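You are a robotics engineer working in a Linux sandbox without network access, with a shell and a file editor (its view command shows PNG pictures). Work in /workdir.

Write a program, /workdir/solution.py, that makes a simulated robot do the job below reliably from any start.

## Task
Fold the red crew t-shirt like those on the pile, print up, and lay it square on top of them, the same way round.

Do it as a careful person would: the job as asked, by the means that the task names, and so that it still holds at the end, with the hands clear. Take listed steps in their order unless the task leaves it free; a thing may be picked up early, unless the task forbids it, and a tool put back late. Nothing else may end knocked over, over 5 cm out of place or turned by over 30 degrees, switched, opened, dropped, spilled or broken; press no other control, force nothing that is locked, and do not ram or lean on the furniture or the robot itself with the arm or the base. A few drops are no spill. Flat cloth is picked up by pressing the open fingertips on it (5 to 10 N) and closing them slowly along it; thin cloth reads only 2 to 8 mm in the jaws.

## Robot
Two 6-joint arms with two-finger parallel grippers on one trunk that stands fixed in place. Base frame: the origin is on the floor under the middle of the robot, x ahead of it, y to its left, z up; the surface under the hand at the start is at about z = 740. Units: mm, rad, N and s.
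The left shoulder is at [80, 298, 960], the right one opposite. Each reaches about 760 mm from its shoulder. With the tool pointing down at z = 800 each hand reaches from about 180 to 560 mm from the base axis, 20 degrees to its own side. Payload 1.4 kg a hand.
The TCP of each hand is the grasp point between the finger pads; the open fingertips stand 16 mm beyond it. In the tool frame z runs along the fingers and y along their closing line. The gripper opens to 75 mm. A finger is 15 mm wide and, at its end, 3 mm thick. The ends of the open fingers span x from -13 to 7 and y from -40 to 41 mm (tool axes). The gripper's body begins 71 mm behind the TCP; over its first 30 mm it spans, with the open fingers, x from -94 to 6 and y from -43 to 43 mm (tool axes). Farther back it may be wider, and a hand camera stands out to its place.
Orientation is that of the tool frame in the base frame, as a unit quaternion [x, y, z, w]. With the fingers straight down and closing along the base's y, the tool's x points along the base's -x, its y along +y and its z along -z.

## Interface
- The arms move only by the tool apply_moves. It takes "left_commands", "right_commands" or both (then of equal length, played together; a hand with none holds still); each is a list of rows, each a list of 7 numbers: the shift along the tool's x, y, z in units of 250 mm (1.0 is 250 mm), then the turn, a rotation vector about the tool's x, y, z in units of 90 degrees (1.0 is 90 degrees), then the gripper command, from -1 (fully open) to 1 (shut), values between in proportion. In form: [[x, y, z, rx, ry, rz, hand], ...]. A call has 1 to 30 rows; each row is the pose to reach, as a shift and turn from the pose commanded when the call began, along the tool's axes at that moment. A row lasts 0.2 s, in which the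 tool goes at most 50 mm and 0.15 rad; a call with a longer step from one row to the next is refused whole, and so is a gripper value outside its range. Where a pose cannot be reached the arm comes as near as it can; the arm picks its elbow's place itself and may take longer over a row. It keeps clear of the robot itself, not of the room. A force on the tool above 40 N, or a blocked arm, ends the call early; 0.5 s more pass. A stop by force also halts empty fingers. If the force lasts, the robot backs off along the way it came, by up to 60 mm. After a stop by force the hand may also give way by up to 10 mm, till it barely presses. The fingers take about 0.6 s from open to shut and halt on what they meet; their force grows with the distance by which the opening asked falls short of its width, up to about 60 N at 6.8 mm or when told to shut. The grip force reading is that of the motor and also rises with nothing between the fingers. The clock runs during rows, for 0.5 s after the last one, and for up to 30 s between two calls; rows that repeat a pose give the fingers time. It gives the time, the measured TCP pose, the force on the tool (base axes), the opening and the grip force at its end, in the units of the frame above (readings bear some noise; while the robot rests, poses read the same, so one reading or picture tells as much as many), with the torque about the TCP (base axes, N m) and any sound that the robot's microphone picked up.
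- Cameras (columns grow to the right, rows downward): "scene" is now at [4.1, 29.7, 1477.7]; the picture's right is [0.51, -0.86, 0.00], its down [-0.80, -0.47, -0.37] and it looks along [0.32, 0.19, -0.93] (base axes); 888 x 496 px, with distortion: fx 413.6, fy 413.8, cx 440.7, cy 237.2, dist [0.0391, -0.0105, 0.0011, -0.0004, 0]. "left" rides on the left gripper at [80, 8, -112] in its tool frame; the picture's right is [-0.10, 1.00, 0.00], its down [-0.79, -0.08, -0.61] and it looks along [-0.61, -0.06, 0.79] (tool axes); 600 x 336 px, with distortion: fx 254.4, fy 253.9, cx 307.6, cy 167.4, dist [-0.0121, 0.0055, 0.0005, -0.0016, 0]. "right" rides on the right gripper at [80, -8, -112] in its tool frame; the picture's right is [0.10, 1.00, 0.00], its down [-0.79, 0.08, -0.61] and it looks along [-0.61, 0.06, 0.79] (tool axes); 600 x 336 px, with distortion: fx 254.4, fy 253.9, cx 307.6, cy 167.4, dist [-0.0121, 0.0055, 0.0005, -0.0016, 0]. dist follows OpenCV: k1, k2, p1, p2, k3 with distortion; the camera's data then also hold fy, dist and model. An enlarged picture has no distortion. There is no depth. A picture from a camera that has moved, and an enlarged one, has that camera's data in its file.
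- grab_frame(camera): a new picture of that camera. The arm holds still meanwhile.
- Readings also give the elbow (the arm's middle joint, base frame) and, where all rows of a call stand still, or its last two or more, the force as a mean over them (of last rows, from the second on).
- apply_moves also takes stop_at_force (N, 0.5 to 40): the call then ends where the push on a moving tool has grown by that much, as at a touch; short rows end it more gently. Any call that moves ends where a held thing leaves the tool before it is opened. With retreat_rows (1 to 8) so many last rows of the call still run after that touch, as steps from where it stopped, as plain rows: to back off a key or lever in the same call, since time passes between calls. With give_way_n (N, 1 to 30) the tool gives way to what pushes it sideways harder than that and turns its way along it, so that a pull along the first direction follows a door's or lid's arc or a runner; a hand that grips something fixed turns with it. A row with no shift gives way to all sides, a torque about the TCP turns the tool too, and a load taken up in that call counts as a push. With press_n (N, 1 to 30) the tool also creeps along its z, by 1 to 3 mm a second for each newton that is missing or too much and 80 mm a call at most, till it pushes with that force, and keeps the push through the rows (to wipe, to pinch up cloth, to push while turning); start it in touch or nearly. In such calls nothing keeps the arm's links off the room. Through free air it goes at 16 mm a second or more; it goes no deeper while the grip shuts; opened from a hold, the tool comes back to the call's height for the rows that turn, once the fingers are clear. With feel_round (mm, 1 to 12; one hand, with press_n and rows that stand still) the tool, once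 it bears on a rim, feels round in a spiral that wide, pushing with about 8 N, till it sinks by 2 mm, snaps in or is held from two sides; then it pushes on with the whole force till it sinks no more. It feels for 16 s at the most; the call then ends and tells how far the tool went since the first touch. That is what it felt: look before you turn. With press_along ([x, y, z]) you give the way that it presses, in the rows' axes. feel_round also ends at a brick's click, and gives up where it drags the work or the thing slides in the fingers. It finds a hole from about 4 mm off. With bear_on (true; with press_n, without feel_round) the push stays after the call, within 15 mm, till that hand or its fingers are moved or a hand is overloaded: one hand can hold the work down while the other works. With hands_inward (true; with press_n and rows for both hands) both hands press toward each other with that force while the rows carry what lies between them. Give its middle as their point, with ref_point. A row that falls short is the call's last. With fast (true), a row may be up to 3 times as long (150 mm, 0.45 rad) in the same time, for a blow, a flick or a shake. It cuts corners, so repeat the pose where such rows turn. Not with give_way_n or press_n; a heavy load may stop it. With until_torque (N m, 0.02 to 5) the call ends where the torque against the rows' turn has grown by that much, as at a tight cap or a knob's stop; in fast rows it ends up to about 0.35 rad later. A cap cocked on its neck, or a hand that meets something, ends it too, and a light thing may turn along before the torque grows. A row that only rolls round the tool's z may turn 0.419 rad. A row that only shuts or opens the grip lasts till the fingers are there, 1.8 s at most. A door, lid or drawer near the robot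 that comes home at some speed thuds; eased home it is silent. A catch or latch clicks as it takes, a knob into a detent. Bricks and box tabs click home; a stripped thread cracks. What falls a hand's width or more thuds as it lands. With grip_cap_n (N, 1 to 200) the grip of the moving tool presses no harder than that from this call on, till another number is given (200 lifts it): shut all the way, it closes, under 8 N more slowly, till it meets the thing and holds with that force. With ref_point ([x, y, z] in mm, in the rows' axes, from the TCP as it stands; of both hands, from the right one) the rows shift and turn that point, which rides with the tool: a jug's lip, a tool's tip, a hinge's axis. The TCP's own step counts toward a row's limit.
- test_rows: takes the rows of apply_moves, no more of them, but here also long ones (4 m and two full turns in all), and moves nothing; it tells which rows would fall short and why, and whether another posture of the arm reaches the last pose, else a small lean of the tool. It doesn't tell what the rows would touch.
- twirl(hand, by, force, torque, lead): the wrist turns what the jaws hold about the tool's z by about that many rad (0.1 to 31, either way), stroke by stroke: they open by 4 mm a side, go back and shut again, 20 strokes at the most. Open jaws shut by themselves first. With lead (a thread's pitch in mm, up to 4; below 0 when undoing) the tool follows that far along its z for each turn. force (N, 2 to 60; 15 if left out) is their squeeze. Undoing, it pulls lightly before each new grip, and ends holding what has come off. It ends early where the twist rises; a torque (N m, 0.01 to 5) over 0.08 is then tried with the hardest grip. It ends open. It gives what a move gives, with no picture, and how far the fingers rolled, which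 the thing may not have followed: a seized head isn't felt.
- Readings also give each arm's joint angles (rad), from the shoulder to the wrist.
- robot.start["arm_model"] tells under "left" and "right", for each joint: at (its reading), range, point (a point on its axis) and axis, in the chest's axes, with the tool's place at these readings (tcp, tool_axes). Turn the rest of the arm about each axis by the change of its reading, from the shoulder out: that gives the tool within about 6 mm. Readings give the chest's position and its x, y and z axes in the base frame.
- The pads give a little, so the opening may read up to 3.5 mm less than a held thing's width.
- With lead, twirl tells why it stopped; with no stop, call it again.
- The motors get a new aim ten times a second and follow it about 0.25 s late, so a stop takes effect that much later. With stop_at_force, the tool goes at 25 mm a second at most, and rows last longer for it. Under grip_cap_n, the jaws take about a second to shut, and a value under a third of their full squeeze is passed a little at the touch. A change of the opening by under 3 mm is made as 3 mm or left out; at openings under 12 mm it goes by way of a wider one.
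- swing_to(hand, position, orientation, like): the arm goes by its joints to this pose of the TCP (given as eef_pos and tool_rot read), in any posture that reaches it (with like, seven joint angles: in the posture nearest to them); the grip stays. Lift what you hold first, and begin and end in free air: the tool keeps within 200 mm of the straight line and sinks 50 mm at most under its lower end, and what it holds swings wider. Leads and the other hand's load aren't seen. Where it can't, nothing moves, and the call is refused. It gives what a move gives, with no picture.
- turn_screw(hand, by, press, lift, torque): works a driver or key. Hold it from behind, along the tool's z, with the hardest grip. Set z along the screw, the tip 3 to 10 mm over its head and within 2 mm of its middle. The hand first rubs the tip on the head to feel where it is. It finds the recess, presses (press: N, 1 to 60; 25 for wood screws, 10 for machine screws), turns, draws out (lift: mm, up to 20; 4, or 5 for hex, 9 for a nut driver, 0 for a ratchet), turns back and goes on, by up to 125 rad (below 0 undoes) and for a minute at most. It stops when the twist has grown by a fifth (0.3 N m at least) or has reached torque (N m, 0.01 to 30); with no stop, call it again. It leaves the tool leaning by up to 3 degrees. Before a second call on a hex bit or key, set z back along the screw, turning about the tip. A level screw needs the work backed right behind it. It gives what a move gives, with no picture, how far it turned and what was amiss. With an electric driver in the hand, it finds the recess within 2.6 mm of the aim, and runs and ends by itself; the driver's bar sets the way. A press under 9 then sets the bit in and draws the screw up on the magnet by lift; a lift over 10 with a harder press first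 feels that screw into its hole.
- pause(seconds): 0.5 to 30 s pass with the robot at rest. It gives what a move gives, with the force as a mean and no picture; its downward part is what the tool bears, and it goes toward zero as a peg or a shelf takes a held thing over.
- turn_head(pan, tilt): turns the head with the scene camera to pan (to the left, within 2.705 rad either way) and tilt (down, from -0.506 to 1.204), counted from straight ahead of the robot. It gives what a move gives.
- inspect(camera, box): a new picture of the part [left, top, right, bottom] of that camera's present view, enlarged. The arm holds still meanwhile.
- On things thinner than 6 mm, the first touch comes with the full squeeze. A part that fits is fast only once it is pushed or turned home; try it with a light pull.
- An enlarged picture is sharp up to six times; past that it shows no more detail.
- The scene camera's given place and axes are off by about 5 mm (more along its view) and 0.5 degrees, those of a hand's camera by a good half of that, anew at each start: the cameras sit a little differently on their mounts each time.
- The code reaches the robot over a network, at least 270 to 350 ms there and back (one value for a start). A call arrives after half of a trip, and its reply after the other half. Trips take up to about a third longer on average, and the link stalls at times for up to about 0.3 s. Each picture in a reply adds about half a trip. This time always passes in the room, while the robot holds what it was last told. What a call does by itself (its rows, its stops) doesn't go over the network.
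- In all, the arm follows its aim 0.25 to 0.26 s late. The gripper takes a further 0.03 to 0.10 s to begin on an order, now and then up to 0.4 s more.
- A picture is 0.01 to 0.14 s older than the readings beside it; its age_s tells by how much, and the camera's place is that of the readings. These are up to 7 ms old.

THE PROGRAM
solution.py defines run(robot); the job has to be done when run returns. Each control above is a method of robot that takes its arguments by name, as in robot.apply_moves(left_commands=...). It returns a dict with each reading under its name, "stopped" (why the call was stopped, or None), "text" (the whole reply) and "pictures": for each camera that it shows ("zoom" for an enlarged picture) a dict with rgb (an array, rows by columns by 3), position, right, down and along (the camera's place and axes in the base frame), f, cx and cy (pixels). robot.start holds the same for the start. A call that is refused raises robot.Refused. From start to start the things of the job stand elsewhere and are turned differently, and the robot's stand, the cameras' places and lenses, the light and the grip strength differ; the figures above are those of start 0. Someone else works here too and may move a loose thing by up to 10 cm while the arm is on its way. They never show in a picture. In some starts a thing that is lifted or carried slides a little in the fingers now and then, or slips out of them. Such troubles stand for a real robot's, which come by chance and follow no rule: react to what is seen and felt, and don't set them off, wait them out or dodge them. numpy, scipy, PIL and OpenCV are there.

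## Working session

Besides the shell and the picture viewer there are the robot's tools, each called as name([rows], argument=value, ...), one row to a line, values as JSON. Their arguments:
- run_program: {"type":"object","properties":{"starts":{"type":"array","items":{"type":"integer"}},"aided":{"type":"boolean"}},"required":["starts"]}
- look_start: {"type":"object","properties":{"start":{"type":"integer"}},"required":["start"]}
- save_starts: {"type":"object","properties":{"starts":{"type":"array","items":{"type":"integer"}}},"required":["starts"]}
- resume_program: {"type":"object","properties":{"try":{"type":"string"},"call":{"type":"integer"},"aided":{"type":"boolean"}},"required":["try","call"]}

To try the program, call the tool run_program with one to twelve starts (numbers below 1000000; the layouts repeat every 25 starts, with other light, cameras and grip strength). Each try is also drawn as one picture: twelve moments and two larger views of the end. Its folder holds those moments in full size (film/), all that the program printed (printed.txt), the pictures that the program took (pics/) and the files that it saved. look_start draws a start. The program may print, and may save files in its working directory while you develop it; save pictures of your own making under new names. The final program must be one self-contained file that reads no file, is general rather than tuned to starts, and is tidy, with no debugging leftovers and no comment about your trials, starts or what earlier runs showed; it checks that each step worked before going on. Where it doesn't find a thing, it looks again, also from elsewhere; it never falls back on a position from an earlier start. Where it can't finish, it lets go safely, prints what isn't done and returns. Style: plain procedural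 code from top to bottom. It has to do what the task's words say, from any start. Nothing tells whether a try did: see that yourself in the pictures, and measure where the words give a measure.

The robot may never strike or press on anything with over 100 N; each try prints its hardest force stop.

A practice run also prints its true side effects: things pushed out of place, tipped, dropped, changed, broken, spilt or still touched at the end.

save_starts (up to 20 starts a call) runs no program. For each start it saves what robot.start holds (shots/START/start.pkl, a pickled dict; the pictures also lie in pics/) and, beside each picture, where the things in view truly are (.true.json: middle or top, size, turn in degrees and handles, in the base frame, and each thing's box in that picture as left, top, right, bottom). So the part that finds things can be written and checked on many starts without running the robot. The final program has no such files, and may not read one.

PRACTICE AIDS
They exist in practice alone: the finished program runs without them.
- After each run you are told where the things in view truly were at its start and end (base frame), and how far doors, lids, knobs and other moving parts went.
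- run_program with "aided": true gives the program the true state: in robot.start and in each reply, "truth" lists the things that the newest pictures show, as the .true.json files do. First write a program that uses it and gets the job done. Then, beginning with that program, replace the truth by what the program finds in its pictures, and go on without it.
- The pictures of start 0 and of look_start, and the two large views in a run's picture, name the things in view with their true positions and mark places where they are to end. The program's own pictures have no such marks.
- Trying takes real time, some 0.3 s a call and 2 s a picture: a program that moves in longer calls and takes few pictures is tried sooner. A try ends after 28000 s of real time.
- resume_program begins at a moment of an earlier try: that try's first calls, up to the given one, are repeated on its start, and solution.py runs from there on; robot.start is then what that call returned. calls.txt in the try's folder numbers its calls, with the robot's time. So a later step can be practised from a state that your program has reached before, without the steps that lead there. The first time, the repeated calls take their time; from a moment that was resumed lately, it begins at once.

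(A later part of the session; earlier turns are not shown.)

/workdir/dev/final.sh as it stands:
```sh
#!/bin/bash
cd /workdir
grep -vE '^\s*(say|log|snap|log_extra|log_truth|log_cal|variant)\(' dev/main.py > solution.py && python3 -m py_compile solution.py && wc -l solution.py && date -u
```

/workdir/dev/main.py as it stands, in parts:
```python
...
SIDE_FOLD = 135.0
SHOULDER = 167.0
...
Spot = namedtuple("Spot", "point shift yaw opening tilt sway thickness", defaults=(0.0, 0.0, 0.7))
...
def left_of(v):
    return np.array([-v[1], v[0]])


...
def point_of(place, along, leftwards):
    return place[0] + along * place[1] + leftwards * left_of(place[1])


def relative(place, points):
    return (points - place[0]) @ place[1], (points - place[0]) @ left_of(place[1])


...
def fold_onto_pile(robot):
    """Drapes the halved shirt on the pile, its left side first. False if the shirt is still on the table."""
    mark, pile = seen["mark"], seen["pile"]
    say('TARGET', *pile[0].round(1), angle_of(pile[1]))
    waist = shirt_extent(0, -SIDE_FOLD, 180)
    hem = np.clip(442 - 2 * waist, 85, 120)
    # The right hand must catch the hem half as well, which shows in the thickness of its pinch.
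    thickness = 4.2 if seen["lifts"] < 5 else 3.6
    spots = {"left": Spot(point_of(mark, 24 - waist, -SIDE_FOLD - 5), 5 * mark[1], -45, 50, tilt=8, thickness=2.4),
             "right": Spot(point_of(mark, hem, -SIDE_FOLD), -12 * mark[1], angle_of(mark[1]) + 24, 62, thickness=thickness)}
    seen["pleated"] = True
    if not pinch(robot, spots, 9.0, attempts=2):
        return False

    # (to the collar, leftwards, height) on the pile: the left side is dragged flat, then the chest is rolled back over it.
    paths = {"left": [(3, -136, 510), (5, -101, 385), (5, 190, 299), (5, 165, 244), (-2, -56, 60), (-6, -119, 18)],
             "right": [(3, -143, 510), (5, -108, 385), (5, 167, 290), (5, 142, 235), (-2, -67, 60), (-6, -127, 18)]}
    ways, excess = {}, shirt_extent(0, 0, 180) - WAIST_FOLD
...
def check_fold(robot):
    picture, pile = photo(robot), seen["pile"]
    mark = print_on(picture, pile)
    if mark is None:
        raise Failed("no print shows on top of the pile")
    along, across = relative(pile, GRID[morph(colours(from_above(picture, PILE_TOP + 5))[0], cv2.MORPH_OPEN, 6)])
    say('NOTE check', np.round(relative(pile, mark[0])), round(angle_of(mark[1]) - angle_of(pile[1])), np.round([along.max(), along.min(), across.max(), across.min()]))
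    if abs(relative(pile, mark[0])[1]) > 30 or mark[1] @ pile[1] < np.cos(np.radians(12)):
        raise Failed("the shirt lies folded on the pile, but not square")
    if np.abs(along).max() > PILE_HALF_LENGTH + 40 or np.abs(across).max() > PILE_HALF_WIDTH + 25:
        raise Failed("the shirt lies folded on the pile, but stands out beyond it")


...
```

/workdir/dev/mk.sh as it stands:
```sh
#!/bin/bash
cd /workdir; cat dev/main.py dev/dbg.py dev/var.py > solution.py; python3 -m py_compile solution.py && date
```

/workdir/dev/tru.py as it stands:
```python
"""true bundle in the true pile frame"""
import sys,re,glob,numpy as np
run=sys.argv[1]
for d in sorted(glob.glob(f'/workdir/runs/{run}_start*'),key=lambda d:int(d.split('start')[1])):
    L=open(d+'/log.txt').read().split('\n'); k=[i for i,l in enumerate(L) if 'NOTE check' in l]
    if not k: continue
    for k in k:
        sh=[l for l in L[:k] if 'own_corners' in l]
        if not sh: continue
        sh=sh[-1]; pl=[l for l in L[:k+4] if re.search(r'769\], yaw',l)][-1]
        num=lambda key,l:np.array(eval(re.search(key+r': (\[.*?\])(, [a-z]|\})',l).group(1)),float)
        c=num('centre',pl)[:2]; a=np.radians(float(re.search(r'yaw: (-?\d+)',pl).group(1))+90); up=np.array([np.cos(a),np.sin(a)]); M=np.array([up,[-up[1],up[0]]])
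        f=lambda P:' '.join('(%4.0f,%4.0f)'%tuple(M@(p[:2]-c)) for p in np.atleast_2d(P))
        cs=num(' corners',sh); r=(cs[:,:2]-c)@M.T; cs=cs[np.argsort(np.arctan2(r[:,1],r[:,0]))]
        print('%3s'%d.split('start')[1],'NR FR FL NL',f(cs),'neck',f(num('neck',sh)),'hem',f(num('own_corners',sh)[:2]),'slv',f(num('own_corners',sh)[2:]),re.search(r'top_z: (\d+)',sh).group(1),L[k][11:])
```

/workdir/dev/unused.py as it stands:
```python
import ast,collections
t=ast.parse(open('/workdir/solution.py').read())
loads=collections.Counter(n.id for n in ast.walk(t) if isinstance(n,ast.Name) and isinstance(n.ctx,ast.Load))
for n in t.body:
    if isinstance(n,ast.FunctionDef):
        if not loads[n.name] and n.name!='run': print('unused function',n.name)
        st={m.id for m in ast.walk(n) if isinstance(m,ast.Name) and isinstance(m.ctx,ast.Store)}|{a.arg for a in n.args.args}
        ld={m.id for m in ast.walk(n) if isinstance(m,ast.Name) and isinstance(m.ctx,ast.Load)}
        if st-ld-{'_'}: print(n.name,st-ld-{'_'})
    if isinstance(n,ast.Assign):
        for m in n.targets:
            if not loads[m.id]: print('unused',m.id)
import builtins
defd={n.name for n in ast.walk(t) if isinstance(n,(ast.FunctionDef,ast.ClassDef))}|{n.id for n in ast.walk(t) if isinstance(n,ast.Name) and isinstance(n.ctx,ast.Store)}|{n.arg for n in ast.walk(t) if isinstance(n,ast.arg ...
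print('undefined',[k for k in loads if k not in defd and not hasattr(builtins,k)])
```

run_program(starts=[46,47,48,49,61,62,63,64,66,68,69,120])

```text
start 46: the program ran to its end; ended at 212 s after 90 calls; force stops 0; side effects: none; picture: runs/030_start46/film.png
truly, at the start (base frame, mm): red crew t-shirt middle [499.0, 174.0, 757.0], its own corners (two of the hem, then the upper outer ends) [[257.0, 283.0, 742.0], [396.0, -67.0, 742.0], [631.0, 4.0, 766.0], [507.0, 357.0, 753.0]], the middle of its top edge [674.0, 204.0, 742.0], 45% lying open; folded crew t-shirt middle [503.0, -342.0, 769.0], turned -104.0 degrees; folded crew t-shirt middle [506.0, -335.0, 749.0], turned -107.0 degrees
truly, at the end (base frame, mm): red crew t-shirt middle [488.0, -328.0, 792.0], its own corners (two of the hem, then the upper outer ends) [[579.0, -373.0, 781.0], [575.0, -420.0, 783.0], [539.0, -297.0, 790.0], [545.0, -409.0, 787.0]], the middle of its top edge [667.0, -380.0, 781.0], 28% lying open

start 47: the program ran to its end; ended at 259 s after 124 calls; force stops 0; side effects: none; picture: runs/030_start47/film.png
truly, at the start (base frame, mm): red crew t-shirt middle [419.0, -7.0, 757.0], its own corners (two of the hem, then the upper outer ends) [[199.0, 143.0, 742.0], [275.0, -226.0, 742.0], [519.0, -197.0, 766.0], [459.0, 172.0, 753.0]], the middle of its top edge [596.0, -8.0, 742.0], 45% lying open; folded crew t-shirt middle [377.0, -497.0, 769.0], turned -80.0 degrees; folded crew t-shirt middle [379.0, -485.0, 749.0], turned -82.0 degrees
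truly, at the end (base frame, mm): red crew t-shirt middle [356.0, -491.0, 791.0], its own corners (two of the hem, then the upper outer ends) [[495.0, -429.0, 780.0], [476.0, -507.0, 781.0], [382.0, -432.0, 795.0], [423.0, -545.0, 780.0]], the middle of its top edge [538.0, -489.0, 781.0], 28% lying open; folded crew t-shirt middle [381.0, -491.0, 769.0], turned -88.0 degrees; folded crew t-shirt middle [386.0, -495.0, 749.0], turned -91.0 degrees
truly, parts that move: top steel drawer unit drawer slides from 0 (shut) to 445 (open) mm: 0 at the start, 0 to 0 on the way, 0 at the end

start 48: the program ran to its end; ended at 243 s after 107 calls; force stops 0; side effects: none; picture: runs/030_start48/film.png
truly, at the start (base frame, mm): red crew t-shirt middle [421.0, 117.0, 757.0], its own corners (two of the hem, then the upper outer ends) [[200.0, 265.0, 742.0], [279.0, -103.0, 742.0], [523.0, -73.0, 766.0], [459.0, 296.0, 753.0]], the middle of its top edge [598.0, 117.0, 742.0], 45% lying open; folded crew t-shirt middle [433.0, -411.0, 769.0], turned -84.0 degrees
truly, at the end (base frame, mm): red crew t-shirt middle [431.0, -425.0, 790.0], its own corners (two of the hem, then the upper outer ends) [[580.0, -355.0, 781.0], [532.0, -463.0, 792.0], [460.0, -371.0, 787.0], [513.0, -481.0, 780.0]], the middle of its top edge [620.0, -405.0, 781.0], 29% lying open; folded crew t-shirt middle [454.0, -411.0, 769.0], turned -87.0 degrees; folded crew t-shirt middle [454.0, -410.0, 749.0], turned -88.0 degrees
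truly, parts that move: top steel drawer unit drawer slides from 0 (shut) to 445 (open) mm: 0 at the start, 0 to 0 on the way, 0 at the end

start 49: the program ran to its end; ended at 243 s after 108 calls; force stops 0; side effects: none; picture: runs/030_start49/film.png
truly, at the start (base frame, mm): red crew t-shirt middle [484.0, -13.0, 757.0], its own corners (two of the hem, then the upper outer ends) [[264.0, 136.0, 742.0], [341.0, -233.0, 742.0], [585.0, -203.0, 766.0], [523.0, 166.0, 753.0]], the middle of its top edge [661.0, -13.0, 742.0], 45% lying open
truly, at the end (base frame, mm): red crew t-shirt middle [503.0, -504.0, 791.0], its own corners (two of the hem, then the upper outer ends) [[647.0, -423.0, 781.0], [606.0, -500.0, 781.0], [514.0, -439.0, 789.0], [595.0, -538.0, 780.0]], the middle of its top edge [684.0, -454.0, 781.0], 28% lying open
truly, parts that move: top steel drawer unit drawer slides from 0 (shut) to 445 (open) mm: 0 at the start, 0 to 0 on the way, 0 at the end

start 61: the program ran to its end; ended at 237 s after 107 calls; force stops 0; side effects: none; picture: runs/030_start61/film.png
truly, at the start (base frame, mm): red crew t-shirt middle [473.0, 103.0, 757.0], its own corners (two of the hem, then the upper outer ends) [[241.0, 234.0, 742.0], [348.0, -128.0, 742.0], [589.0, -78.0, 766.0], [497.0, 285.0, 753.0]], the middle of its top edge [649.0, 118.0, 742.0], 45% lying open; folded crew t-shirt middle [478.0, -356.0, 769.0], turned -95.0 degrees; folded crew t-shirt middle [483.0, -359.0, 749.0], turned -97.0 degrees
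truly, at the end (base frame, mm): red crew t-shirt middle [450.0, -359.0, 791.0], its own corners (two of the hem, then the upper outer ends) [[573.0, -334.0, 791.0], [562.0, -429.0, 794.0], [505.0, -316.0, 791.0], [511.0, -424.0, 780.0]], the middle of its top edge [640.0, -363.0, 781.0], 29% lying open

start 62: the program ran to its end; ended at 242 s after 107 calls; force stops 0; side effects: none; picture: runs/030_start62/film.png
truly, at the start (base frame, mm): red crew t-shirt middle [455.0, 108.0, 757.0], its own corners (two of the hem, then the upper outer ends) [[227.0, 244.0, 742.0], [326.0, -120.0, 742.0], [567.0, -76.0, 766.0], [483.0, 289.0, 753.0]], the middle of its top edge [632.0, 118.0, 742.0], 45% lying open
truly, at the end (base frame, mm): red crew t-shirt middle [492.0, -411.0, 790.0], its own corners (two of the hem, then the upper outer ends) [[644.0, -383.0, 781.0], [619.0, -453.0, 781.0], [536.0, -364.0, 790.0], [538.0, -480.0, 780.0]], the middle of its top edge [673.0, -411.0, 781.0], 28% lying open
truly, parts that move: top steel drawer unit drawer slides from 0 (shut) to 445 (open) mm: 0 at the start, 0 to 0 on the way, 0 at the end

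start 63: the program ran to its end; ended at 235 s after 107 calls; force stops 0; side effects: none; picture: runs/030_start63/film.png
truly, at the start (base frame, mm): red crew t-shirt middle [466.0, 126.0, 757.0], its own corners (two of the hem, then the upper outer ends) [[281.0, 317.0, 742.0], [282.0, -60.0, 742.0], [526.0, -81.0, 766.0], [541.0, 293.0, 753.0]], the middle of its top edge [640.0, 89.0, 742.0], 46% lying open; folded crew t-shirt middle [438.0, -398.0, 769.0], turned -93.0 degrees; folded crew t-shirt middle [443.0, -399.0, 749.0], turned -96.0 degrees
truly, at the end (base frame, mm): red crew t-shirt middle [423.0, -399.0, 791.0], its own corners (two of the hem, then the upper outer ends) [[554.0, -372.0, 782.0], [526.0, -465.0, 792.0], [465.0, -351.0, 789.0], [489.0, -466.0, 780.0]], the middle of its top edge [611.0, -405.0, 781.0], 28% lying open; folded crew t-shirt middle [448.0, -392.0, 769.0], turned -95.0 degrees; folded crew t-shirt middle [449.0, -402.0, 749.0], turned -96.0 degrees

start 64: the program ran to its end; ended at 242 s after 107 calls; force stops 0; side effects: none; picture: runs/030_start64/film.png
truly, at the start (base frame, mm): red crew t-shirt middle [471.0, 136.0, 757.0], its own corners (two of the hem, then the upper outer ends) [[247.0, 280.0, 742.0], [333.0, -87.0, 742.0], [576.0, -51.0, 766.0], [505.0, 316.0, 753.0]], the middle of its top edge [648.0, 140.0, 742.0], 45% lying open; folded crew t-shirt middle [422.0, -346.0, 769.0], turned -80.0 degrees; folded crew t-shirt middle [424.0, -334.0, 749.0], turned -82.0 degrees
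truly, at the end (base frame, mm): red crew t-shirt middle [409.0, -348.0, 791.0], its own corners (two of the hem, then the upper outer ends) [[518.0, -340.0, 781.0], [543.0, -378.0, 785.0], [442.0, -281.0, 789.0], [480.0, -405.0, 780.0]], the middle of its top edge [586.0, -318.0, 781.0], 27% lying open; folded crew t-shirt middle [434.0, -348.0, 769.0], turned -84.0 degrees; folded crew t-shirt middle [434.0, -345.0, 749.0], turned -85.0 degrees

start 66: the program ran to its end; ended at 251 s after 107 calls; force stops 0; side effects: none; picture: runs/030_start66/film.png
truly, at the start (base frame, mm): red crew t-shirt middle [448.0, 99.0, 757.0], its own corners (two of the hem, then the upper outer ends) [[206.0, 208.0, 742.0], [346.0, -142.0, 742.0], [581.0, -70.0, 766.0], [456.0, 282.0, 753.0]], the middle of its top edge [623.0, 130.0, 742.0], 45% lying open; folded crew t-shirt middle [462.0, -394.0, 769.0], turned -82.0 degrees; folded crew t-shirt middle [465.0, -381.0, 749.0], turned -84.0 degrees
truly, at the end (base frame, mm): red crew t-shirt middle [449.0, -408.0, 791.0], its own corners (two of the hem, then the upper outer ends) [[570.0, -362.0, 781.0], [574.0, -429.0, 788.0], [459.0, -350.0, 792.0], [528.0, -456.0, 781.0]], the middle of its top edge [632.0, -378.0, 781.0], 28% lying open; folded crew t-shirt middle [473.0, -394.0, 769.0], turned -82.0 degrees; folded crew t-shirt middle [473.0, -392.0, 749.0], turned -81.0 degrees
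truly, parts that move: top steel drawer unit drawer slides from 0 (shut) to 445 (open) mm: 0 at the start, 0 to 0 on the way, 0 at the end

start 68: the program ran to its end; ended at 263 s after 112 calls; force stops 0; side effects: none; picture: runs/030_start68/film.png
truly, at the start (base frame, mm): red crew t-shirt middle [436.0, 8.0, 757.0], its own corners (two of the hem, then the upper outer ends) [[201.0, 133.0, 742.0], [317.0, -226.0, 742.0], [556.0, -170.0, 766.0], [456.0, 190.0, 753.0]], the middle of its top edge [612.0, 26.0, 742.0], 45% lying open
truly, at the end (base frame, mm): red crew t-shirt middle [509.0, -499.0, 791.0], its own corners (two of the hem, then the upper outer ends) [[661.0, -353.0, 771.0], [571.0, -535.0, 795.0], [516.0, -463.0, 794.0], [606.0, -504.0, 780.0]], the middle of its top edge [691.0, -478.0, 781.0], 30% lying open
truly, parts that move: top steel drawer unit drawer slides from 0 (shut) to 445 (open) mm: 0 at the start, 0 to 0 on the way, 0 at the end; second steel drawer unit drawer slides from 0 (shut) to 445 (open) mm: 0 at the start, 0 to 0 on the way, 0 at the end

start 69: the program ran to its end; ended at 271 s after 124 calls; force stops 0; side effects: none; picture: runs/030_start69/film.png
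truly, at the start (base frame, mm): red crew t-shirt middle [443.0, 2.0, 757.0], its own corners (two of the hem, then the upper outer ends) [[200.0, 110.0, 742.0], [341.0, -239.0, 742.0], [576.0, -167.0, 766.0], [450.0, 185.0, 753.0]], the middle of its top edge [618.0, 33.0, 742.0], 45% lying open
truly, at the end (base frame, mm): red crew t-shirt middle [383.0, -516.0, 791.0], its own corners (two of the hem, then the upper outer ends) [[524.0, -433.0, 781.0], [499.0, -555.0, 791.0], [405.0, -470.0, 797.0], [466.0, -561.0, 780.0]], the middle of its top edge [565.0, -485.0, 781.0], 29% lying open; folded crew t-shirt middle [402.0, -508.0, 769.0], turned -81.0 degrees; folded crew t-shirt middle [403.0, -504.0, 749.0], turned -83.0 degrees
truly, parts that move: top steel drawer unit drawer slides from 0 (shut) to 445 (open) mm: 0 at the start, 0 to 0 on the way, 0 at the end; second steel drawer unit drawer slides from 0 (shut) to 445 (open) mm: 0 at the start, 0 to 0 on the way, 0 at the end

start 120: the program ran to its end; ended at 214 s after 90 calls; force stops 0; side effects: none; picture: runs/030_start120/film.png
truly, at the start (base frame, mm): red crew t-shirt middle [520.0, 156.0, 757.0], its own corners (two of the hem, then the upper outer ends) [[285.0, 280.0, 742.0], [402.0, -78.0, 742.0], [641.0, -21.0, 766.0], [539.0, 338.0, 753.0]], the middle of its top edge [696.0, 176.0, 742.0], 45% lying open; folded crew t-shirt middle [537.0, -323.0, 769.0], turned -87.0 degrees; folded crew t-shirt middle [541.0, -317.0, 749.0], turned -90.0 degrees
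truly, at the end (base frame, mm): red crew t-shirt middle [522.0, -321.0, 790.0], its own corners (two of the hem, then the upper outer ends) [[672.0, -290.0, 781.0], [604.0, -377.0, 785.0], [544.0, -306.0, 797.0], [580.0, -374.0, 780.0]], the middle of its top edge [699.0, -315.0, 781.0], 28% lying open
```

```bash
cd /workdir; for d in runs/030_start*; do echo -n "$d: "; cat $d/printed.txt | tr '\n' ' '; echo; done; python3 dev/halved.py 030; cp /tmp/a.png /tmp/b.png; python3 dev/fin.py 030
```

```text
runs/030_start120: 
runs/030_start46: 
runs/030_start47: 
runs/030_start48: 
runs/030_start49: 
runs/030_start61: 
runs/030_start62: 
runs/030_start63: 
runs/030_start64: 
runs/030_start66: 
runs/030_start68: 
runs/030_start69: 
 46 [440. 215.] -10.5 waist [186, 189, 186, 177, 171, 164, 155] seams [247, 241] sleeves [293, 258] top [161, 174, 165]
 47 [439. 222.] -8.1 waist [159, 164, 170, 176, 178, 177, 173] seams [248, 244] sleeves [304, 260] top [168, 178, 168]
 48 [441. 222.] -7.9 waist [161, 167, 172, 177, 180, 179, 178] seams [242, 245] sleeves [294, 266] top [167, 177, 164]
 49 [444. 219.] -8.9 waist [168, 173, 176, 179, 181, 179, 175] seams [244, 241] sleeves [300, 296] top [173, 182, 175]
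 61 [440. 221.] -8.5 waist [173, 176, 179, 181, 182, 182, 181] seams [243, 245] sleeves [304, 244] top [169, 180, 169]
 62 [439. 223.] -9.0 waist [158, 162, 165, 167, 172, 172, 165] seams [240, 244] sleeves [294, 263] top [171, 182, 170]
 63 [445. 214.] -10.3 waist [176, 179, 180, 179, 177, 175, 171] seams [246, 242] sleeves [308, 251] top [171, 180, 167]
 64 [442. 217.] -10.0 waist [178, 180, 178, 170, 164, 159, 152] seams [248, 242] sleeves [311, 242] top [165, 176, 168]
 66 [444. 222.] -9.6 waist [170, 175, 177, 175, 172, 169, 167] seams [246, 248] sleeves [303, 246] top [164, 179, 171]
 68 [441. 225.] -8.6 waist [162, 165, 170, 178, 177, 177, 175] seams [245, 248] sleeves [298, 294] top [172, 180, 173]
 69 [437. 220.] -8.2 waist [161, 166, 171, 175, 175, 174, 175] seams [247, 245] sleeves [299, 260] top [171, 181, 171]
120 [462. 216.] -9.3 waist [168, 169, 168, 164, 164, 159, 155] seams [243, 243] sleeves [312, 225] top [166, 177, 167]
```

View /tmp/a.png

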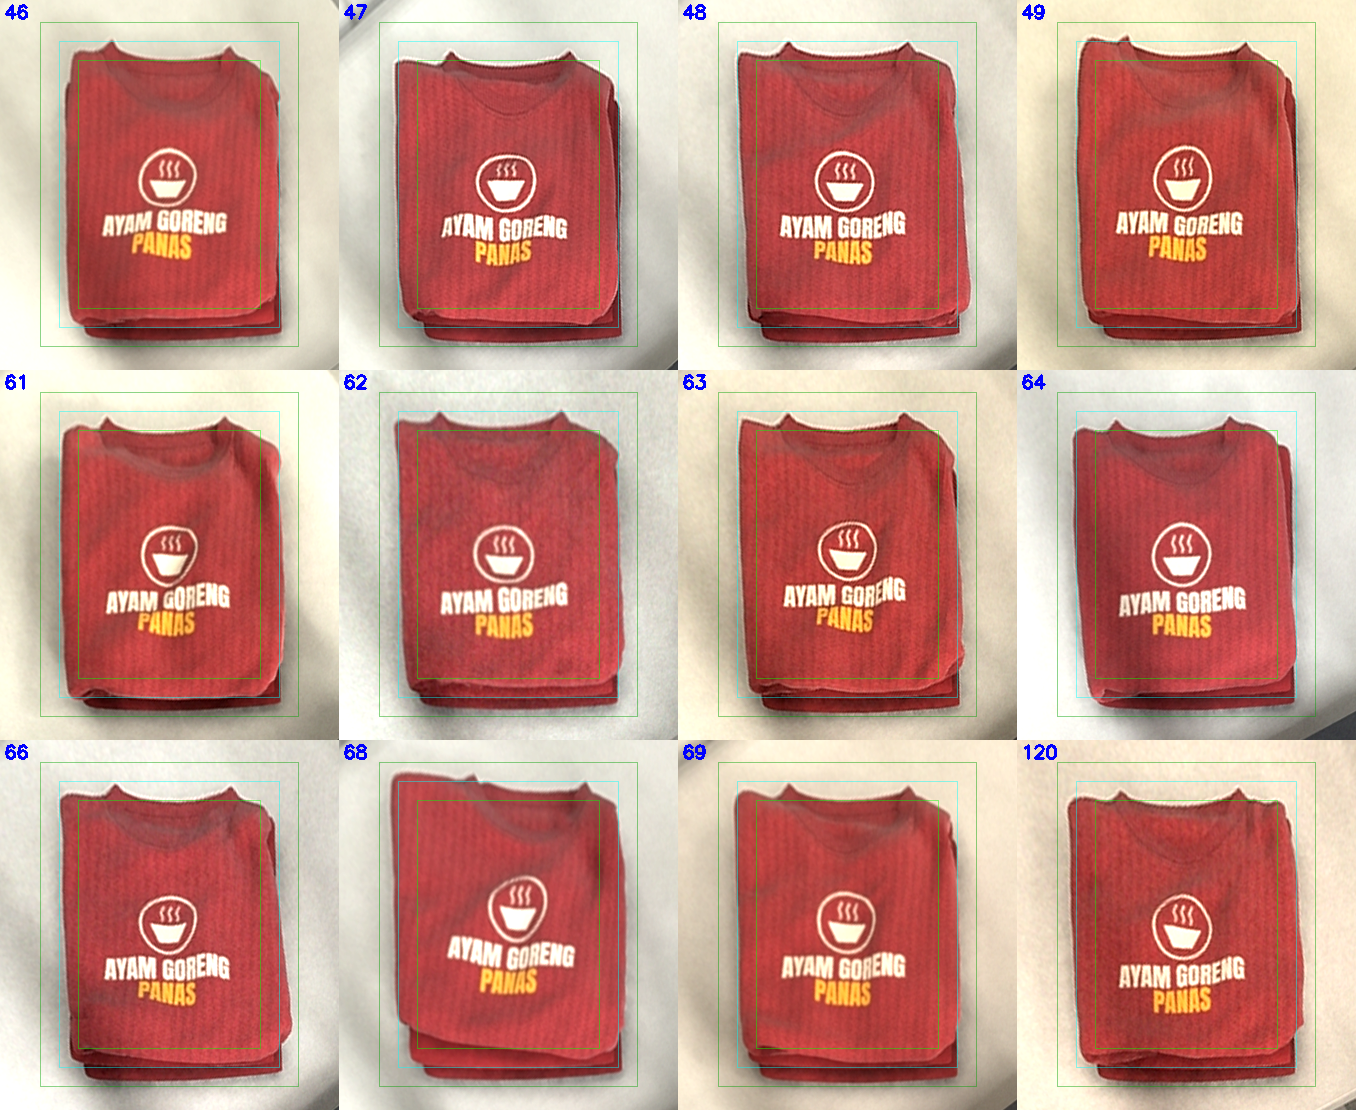

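View /tmp/b.png

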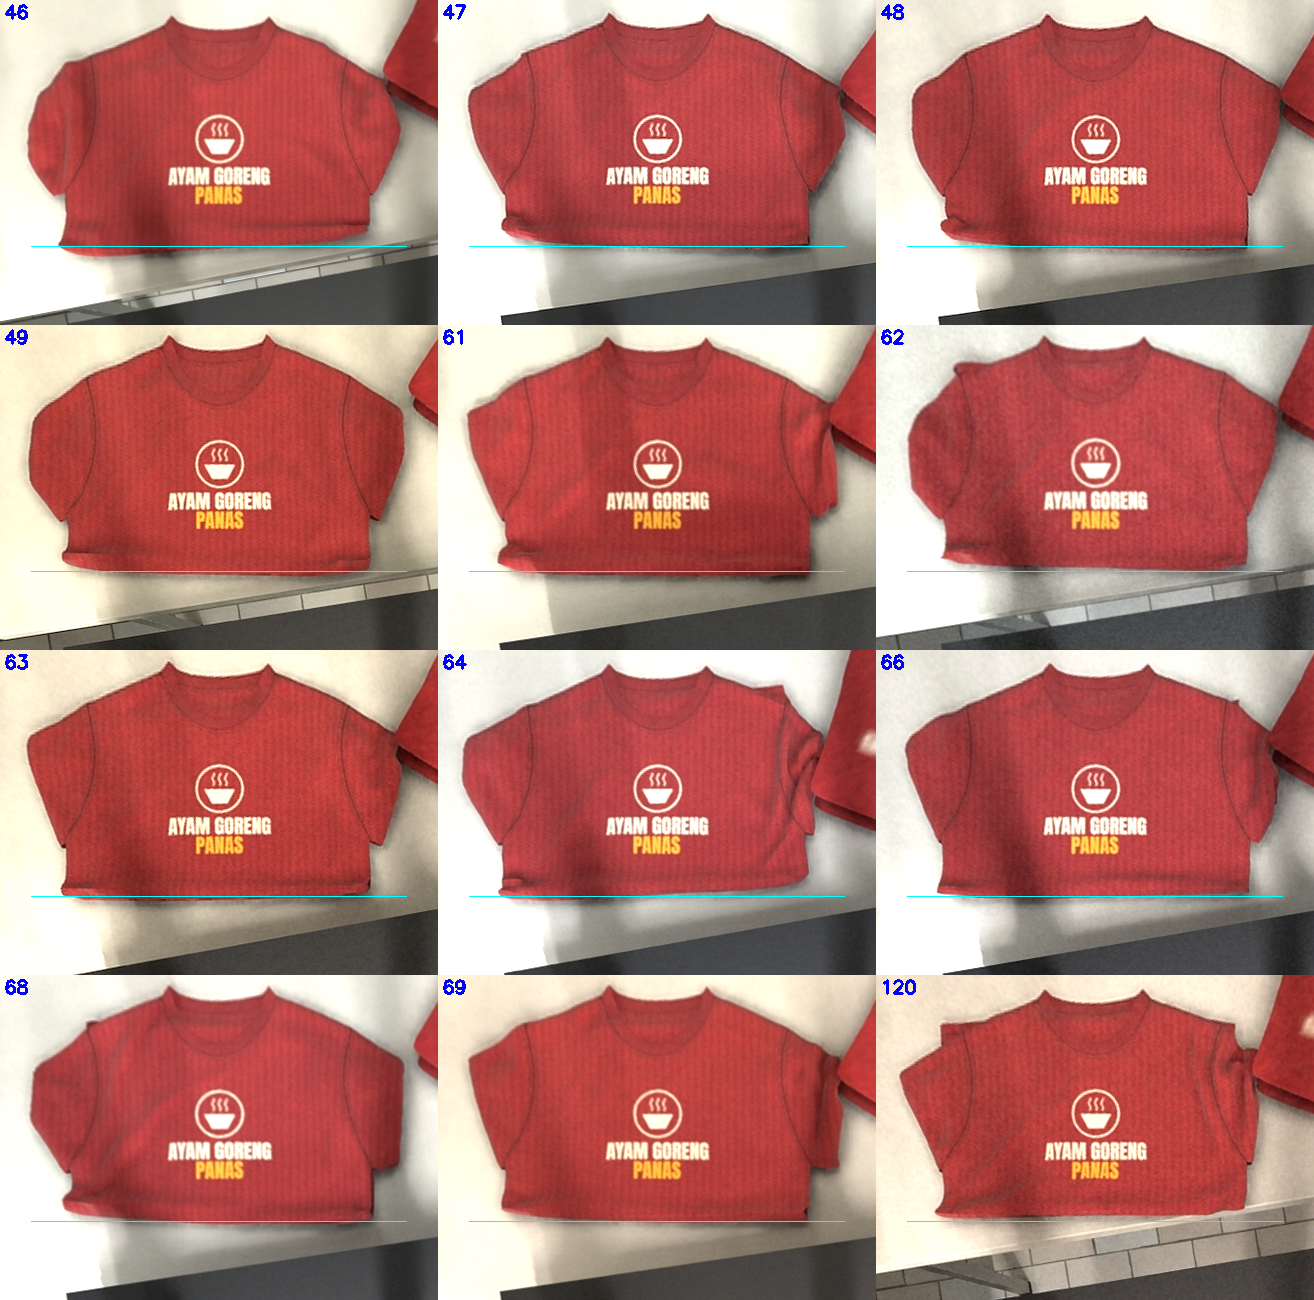

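```bash
cd /workdir && paste <(sed -n 42,82p runs/030_start68/calls.txt) <(sed -n 42,82p runs/030_start49/calls.txt) <(sed -n 42,82p runs/030_start62/calls.txt) | cut -c1-200; ls runs/030_start68/film runs/030_start68/pics | grep png | tr '\n' ' '
```

```text
42 96.7 s apply_moves	42 92.1 s apply_moves	42 94.8 s apply_moves
43 98.4 s apply_moves	43 93.8 s apply_moves	43 96.2 s apply_moves
44 100.0 s apply_moves	44 95.5 s apply_moves	44 97.7 s apply_moves
45 101.5 s apply_moves	45 96.9 s apply_moves	45 99.1 s apply_moves
46 103.5 s apply_moves	46 98.8 s apply_moves	46 100.9 s apply_moves
47 106.6 s apply_moves	47 102.0 s apply_moves	47 103.9 s apply_moves
48 107.0 s inspect	48 102.3 s inspect	48 104.4 s inspect
49 107.6 s inspect	49 103.1 s inspect	49 105.0 s inspect
50 112.4 s apply_moves	50 107.9 s apply_moves	50 109.6 s apply_moves
51 113.8 s apply_moves	51 109.4 s apply_moves	51 110.8 s apply_moves
52 114.2 s inspect	52 109.8 s inspect	52 111.2 s inspect
53 114.8 s grab_frame	53 110.4 s grab_frame	53 111.7 s grab_frame
54 116.3 s grab_frame	54 111.9 s grab_frame	54 113.2 s grab_frame
55 118.3 s apply_moves	55 114.1 s apply_moves	55 115.3 s apply_moves
56 120.6 s apply_moves	56 116.4 s apply_moves	56 117.6 s apply_moves
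57 124.1 s apply_moves	57 119.5 s apply_moves	57 124.0 s apply_moves
58 125.6 s apply_moves	58 121.2 s apply_moves	58 125.6 s apply_moves
59 127.4 s apply_moves	59 128.5 s apply_moves	59 132.9 s apply_moves
60 129.8 s apply_moves	60 130.6 s apply_moves	60 134.6 s apply_moves
61 133.1 s apply_moves	61 135.7 s apply_moves	61 139.9 s apply_moves
62 134.8 s apply_moves	62 140.0 s apply_moves	62 144.4 s apply_moves
63 141.9 s apply_moves	63 141.3 s apply_moves	63 145.7 s apply_moves
64 143.9 s apply_moves	64 143.5 s apply_moves	64 147.4 s apply_moves
65 149.1 s apply_moves	65 146.4 s apply_moves	65 150.4 s apply_moves
66 153.4 s apply_moves	66 148.1 s apply_moves	66 151.9 s apply_moves
67 159.3 s apply_moves	67 155.0 s apply_moves	67 158.2 s apply_moves
68 161.2 s apply_moves	68 156.5 s apply_moves	68 161.5 s apply_moves
69 164.0 s apply_moves	69 159.6 s apply_moves	69 168.4 s apply_moves
70 165.9 s apply_moves	70 166.4 s apply_moves	70 175.3 s apply_moves
71 172.8 s apply_moves	71 173.3 s apply_moves	71 179.1 s apply_moves
72 174.1 s apply_moves	72 177.2 s apply_moves	72 183.7 s apply_moves
73 177.5 s apply_moves	73 181.5 s apply_moves	73 184.0 s inspect
74 184.3 s apply_moves	74 181.8 s inspect	74 184.7 s inspect
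75 191.3 s apply_moves	75 182.5 s inspect	75 188.8 s apply_moves
76 195.2 s apply_moves	76 186.8 s apply_moves	76 189.2 s inspect
77 199.8 s apply_moves	77 187.1 s inspect	77 191.4 s apply_moves
78 200.2 s inspect	78 189.4 s apply_moves	78 194.3 s apply_moves
79 200.9 s inspect	79 192.3 s apply_moves	79 195.3 s apply_moves
80 205.3 s apply_moves	80 193.4 s apply_moves	80 196.6 s apply_moves
81 205.7 s inspect	81 194.7 s apply_moves	81 198.1 s apply_moves
82 208.0 s apply_moves	82 196.2 s apply_moves	82 199.7 s apply_moves
00_0s.png 01_17s.png 02_35s.png 03_51s.png 04_67s.png 05_87s.png 06_112s.png 07_135s.png 08_164s.png 09_195s.png 10_230s.png 11_263s.png 000_left.png 000_right.png 000_scene.png 003_scene.png 004_zoom.png 008_zoom.png 022_zoom.png 026_zoom.png 027_left.png 028_right.png 043_zoom.png 044_zoom.png 047_zoom.png 065_zoom.png 066_zoom.png 070_zoom.png 071_left.png 072_right.png 105_zoom.png 106_zoom.png 108_zoom.png 125_zoom.png 126_zoom.png 128_zoom.png 144_zoom.png 
```

View /workdir/runs/030_start68/film.png

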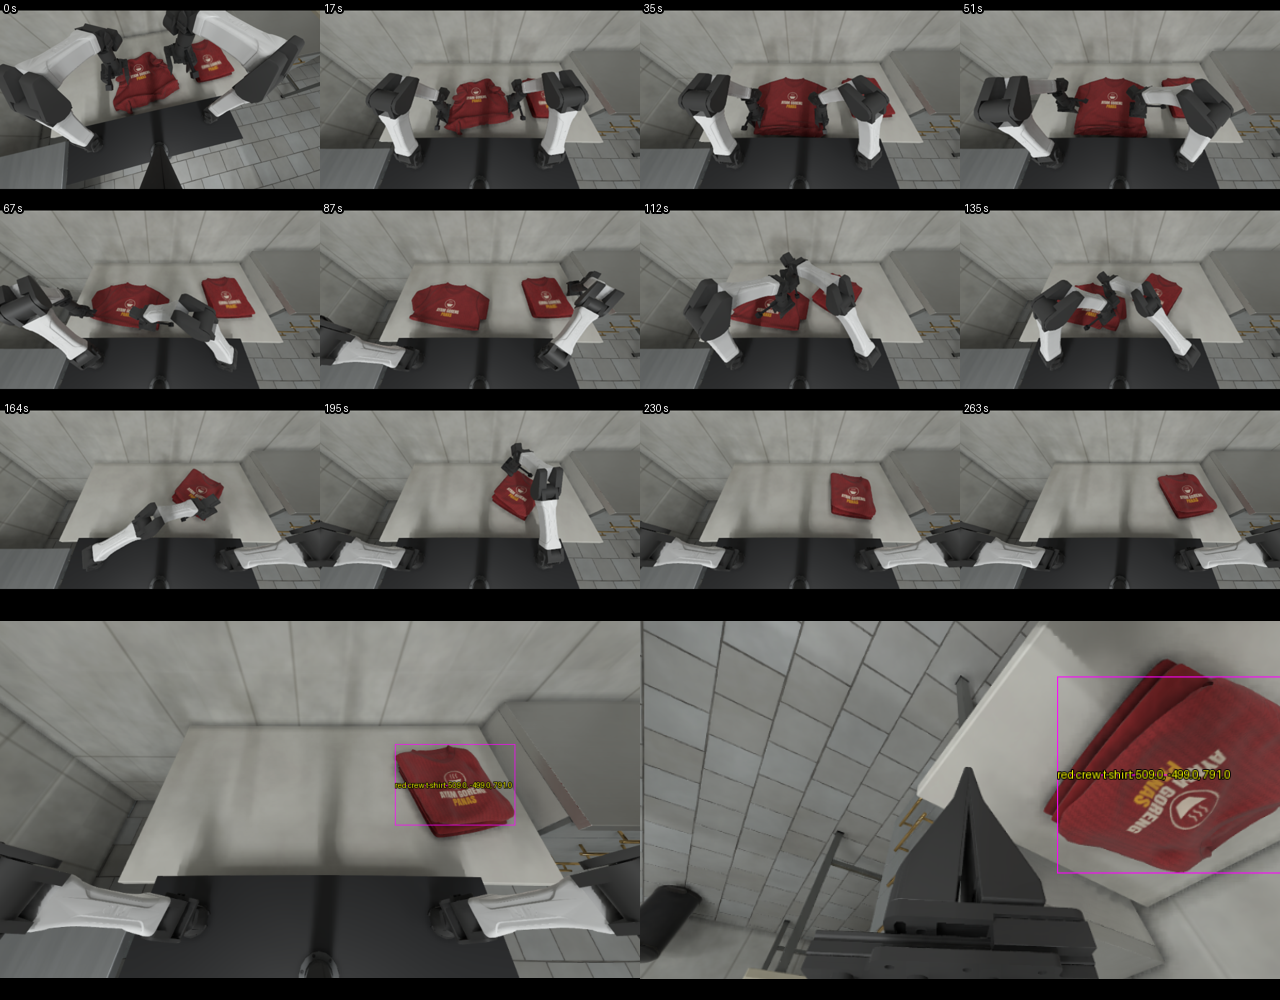

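```bash
cd /workdir && for r in 021 022 023 024 025 026 029; do python3 dev/tru.py $r > /tmp/t.txt 2>/dev/null; for d in runs/${r}_start*; do s=${d##*start}; [ -f $d/log.txt ] || continue; n=$(sed -n '/TARGET/,$p' $d/log.txt | grep -c " raised"); if [ $n -gt 1 ]; then echo "$r $s: $(sed -n '/TARGET/,$p' $d/log.txt | grep -E " raised|^pinch" | sed -E 's/.*raised.* w([0-9.]+) .* w([0-9.]+) .*/[w \1 \2]/' | tail -n +3 | tr '\n' ' ' | cut -c1-220)"; grep -E "^ *$s NR" /tmp/t.txt | cut -c1-175; fi; done; done
```

```text
026 39: pinch left [279. 104.] -45 -45 8 pinch right [527.  59.] 12 12 24 [w 4.3 4.1] pinch right [515.  61.] 12 12 22 [w 4.1 6.5] 
 39 NR FR FL NL (-160,-142) ( 150,-123) ( 151, 137) (-177, 116) neck ( 159,  -4) hem ( 104,  29) ( 109, -75) slv (  26,  36) (  68, -45) 818 [ 8. -7.] -1 [ 185. -199.  148. -1
026 44: pinch left [275. 102.] -45 -45 8 pinch right [523.  69.] 15 15 26 [w 4.0 3.2] pinch right [511.  71.] 15 15 24 [w 4.0 6.4] 
 44 NR FR FL NL (-157,-135) ( 138,-135) ( 140, 147) (-185, 135) neck ( 160,  -0) hem ( 124,  42) (  82, -77) slv (  26,  13) (  37, -54) 830 [-11.   8.] 2 [ 185. -202.  152. -
029 22: pinch left [266. 103.] -45 -45 2 pinch right [504.  74.] 16 16 24 [w 3.1 4.0] pinch right [493.  76.] 16 16 22 [w 3.1 5.7] 
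 22 NR FR FL NL (-159,-137) ( 121,-137) ( 148, 136) (-177, 115) neck ( 155,   4) hem ( 139,  51) (  49, -39) slv (  21,  34) (  53, -69) 819 [-0.  3.] 1 [ 181. -202.  144. -15
029 56: pinch left [262. 103.] -45 -45 2 pinch right [501.  69.] 15 15 22 [w 4.2 3.8] pinch right [489.  71.] 15 15 20 [w 4.2 6.6] 
 56 NR FR FL NL (-180,-128) ( 112,-151) ( 153, 133) (-168, 126) neck ( 155, -10) hem ( 163,  82) (  14, -43) slv (  24,  23) (  59, -45) 817 [-6. -4.] -2 [ 183. -202.  148. -1
```

```bash
cd /workdir && python3 - <<'EOF'
s=open('dev/main.py').read()
def rep(a,b):
    global s
    assert s.count(a)==1,a
    s=s.replace(a,b)
rep('''    spots = {"left": Spot(point_of(mark, 24 - waist''','''    # A second pinch lies farther out, as the first has already drawn cloth from the chest.
    shift = -12 * (mark[1] + left_of(mark[1]))
    spots = {"left": Spot(point_of(mark, 24 - waist''')
rep('-SIDE_FOLD), -12 * mark[1], angle_of','-SIDE_FOLD), shift, angle_of')
rep('''    if abs(relative(pile, mark[0])[1]) > 30 or mark[1] @ pile[1] < np.cos(np.radians(12)):''',
    '''    if abs(relative(pile, point_of(mark, SHOULDER, 0))[1]) > 27 or mark[1] @ pile[1] < np.cos(np.radians(10)):''')
open('dev/main.py','w').write(s)
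EOF
bash dev/mk.sh; PI=0.06 python3 dev/t8.py 11 2>&1 | grep -v skim | tail -8; bash dev/final.sh; python3 dev/unused.py; cp solution.py dev/final31.py; diff dev/final30.py solution.py
```

```text
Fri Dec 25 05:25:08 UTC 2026
pinch left [280.  53.] -45 -45 8
pinch right [535.  36.] 19 19 22
NOTE check [-29. -17.] 5 [ 177. -202.  157. -160.]
disturbed 0.0
NOTE level 717.7 0 527
NOTE slid [-14. -52.] 9
cpu 4.233026742935181
start 11 time 191.40000000000006
881 solution.py
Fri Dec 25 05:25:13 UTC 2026
undefined ['trouble']
782a783,784
>     # A second pinch lies farther out, as the first has already drawn cloth from the chest.
>     shift = -12 * (mark[1] + left_of(mark[1]))
784c786
<              "right": Spot(point_of(mark, hem, -SIDE_FOLD), -12 * mark[1], angle_of(mark[1]) + 24, 62, thickness=thickness)}
---
>              "right": Spot(point_of(mark, hem, -SIDE_FOLD), shift, angle_of(mark[1]) + 24, 62, thickness=thickness)}
842c844
<     if abs(relative(pile, mark[0])[1]) > 30 or mark[1] @ pile[1] < np.cos(np.radians(12)):
---
>     if abs(relative(pile, point_of(mark, SHOULDER, 0))[1]) > 27 or mark[1] @ pile[1] < np.cos(np.radians(10)):
```

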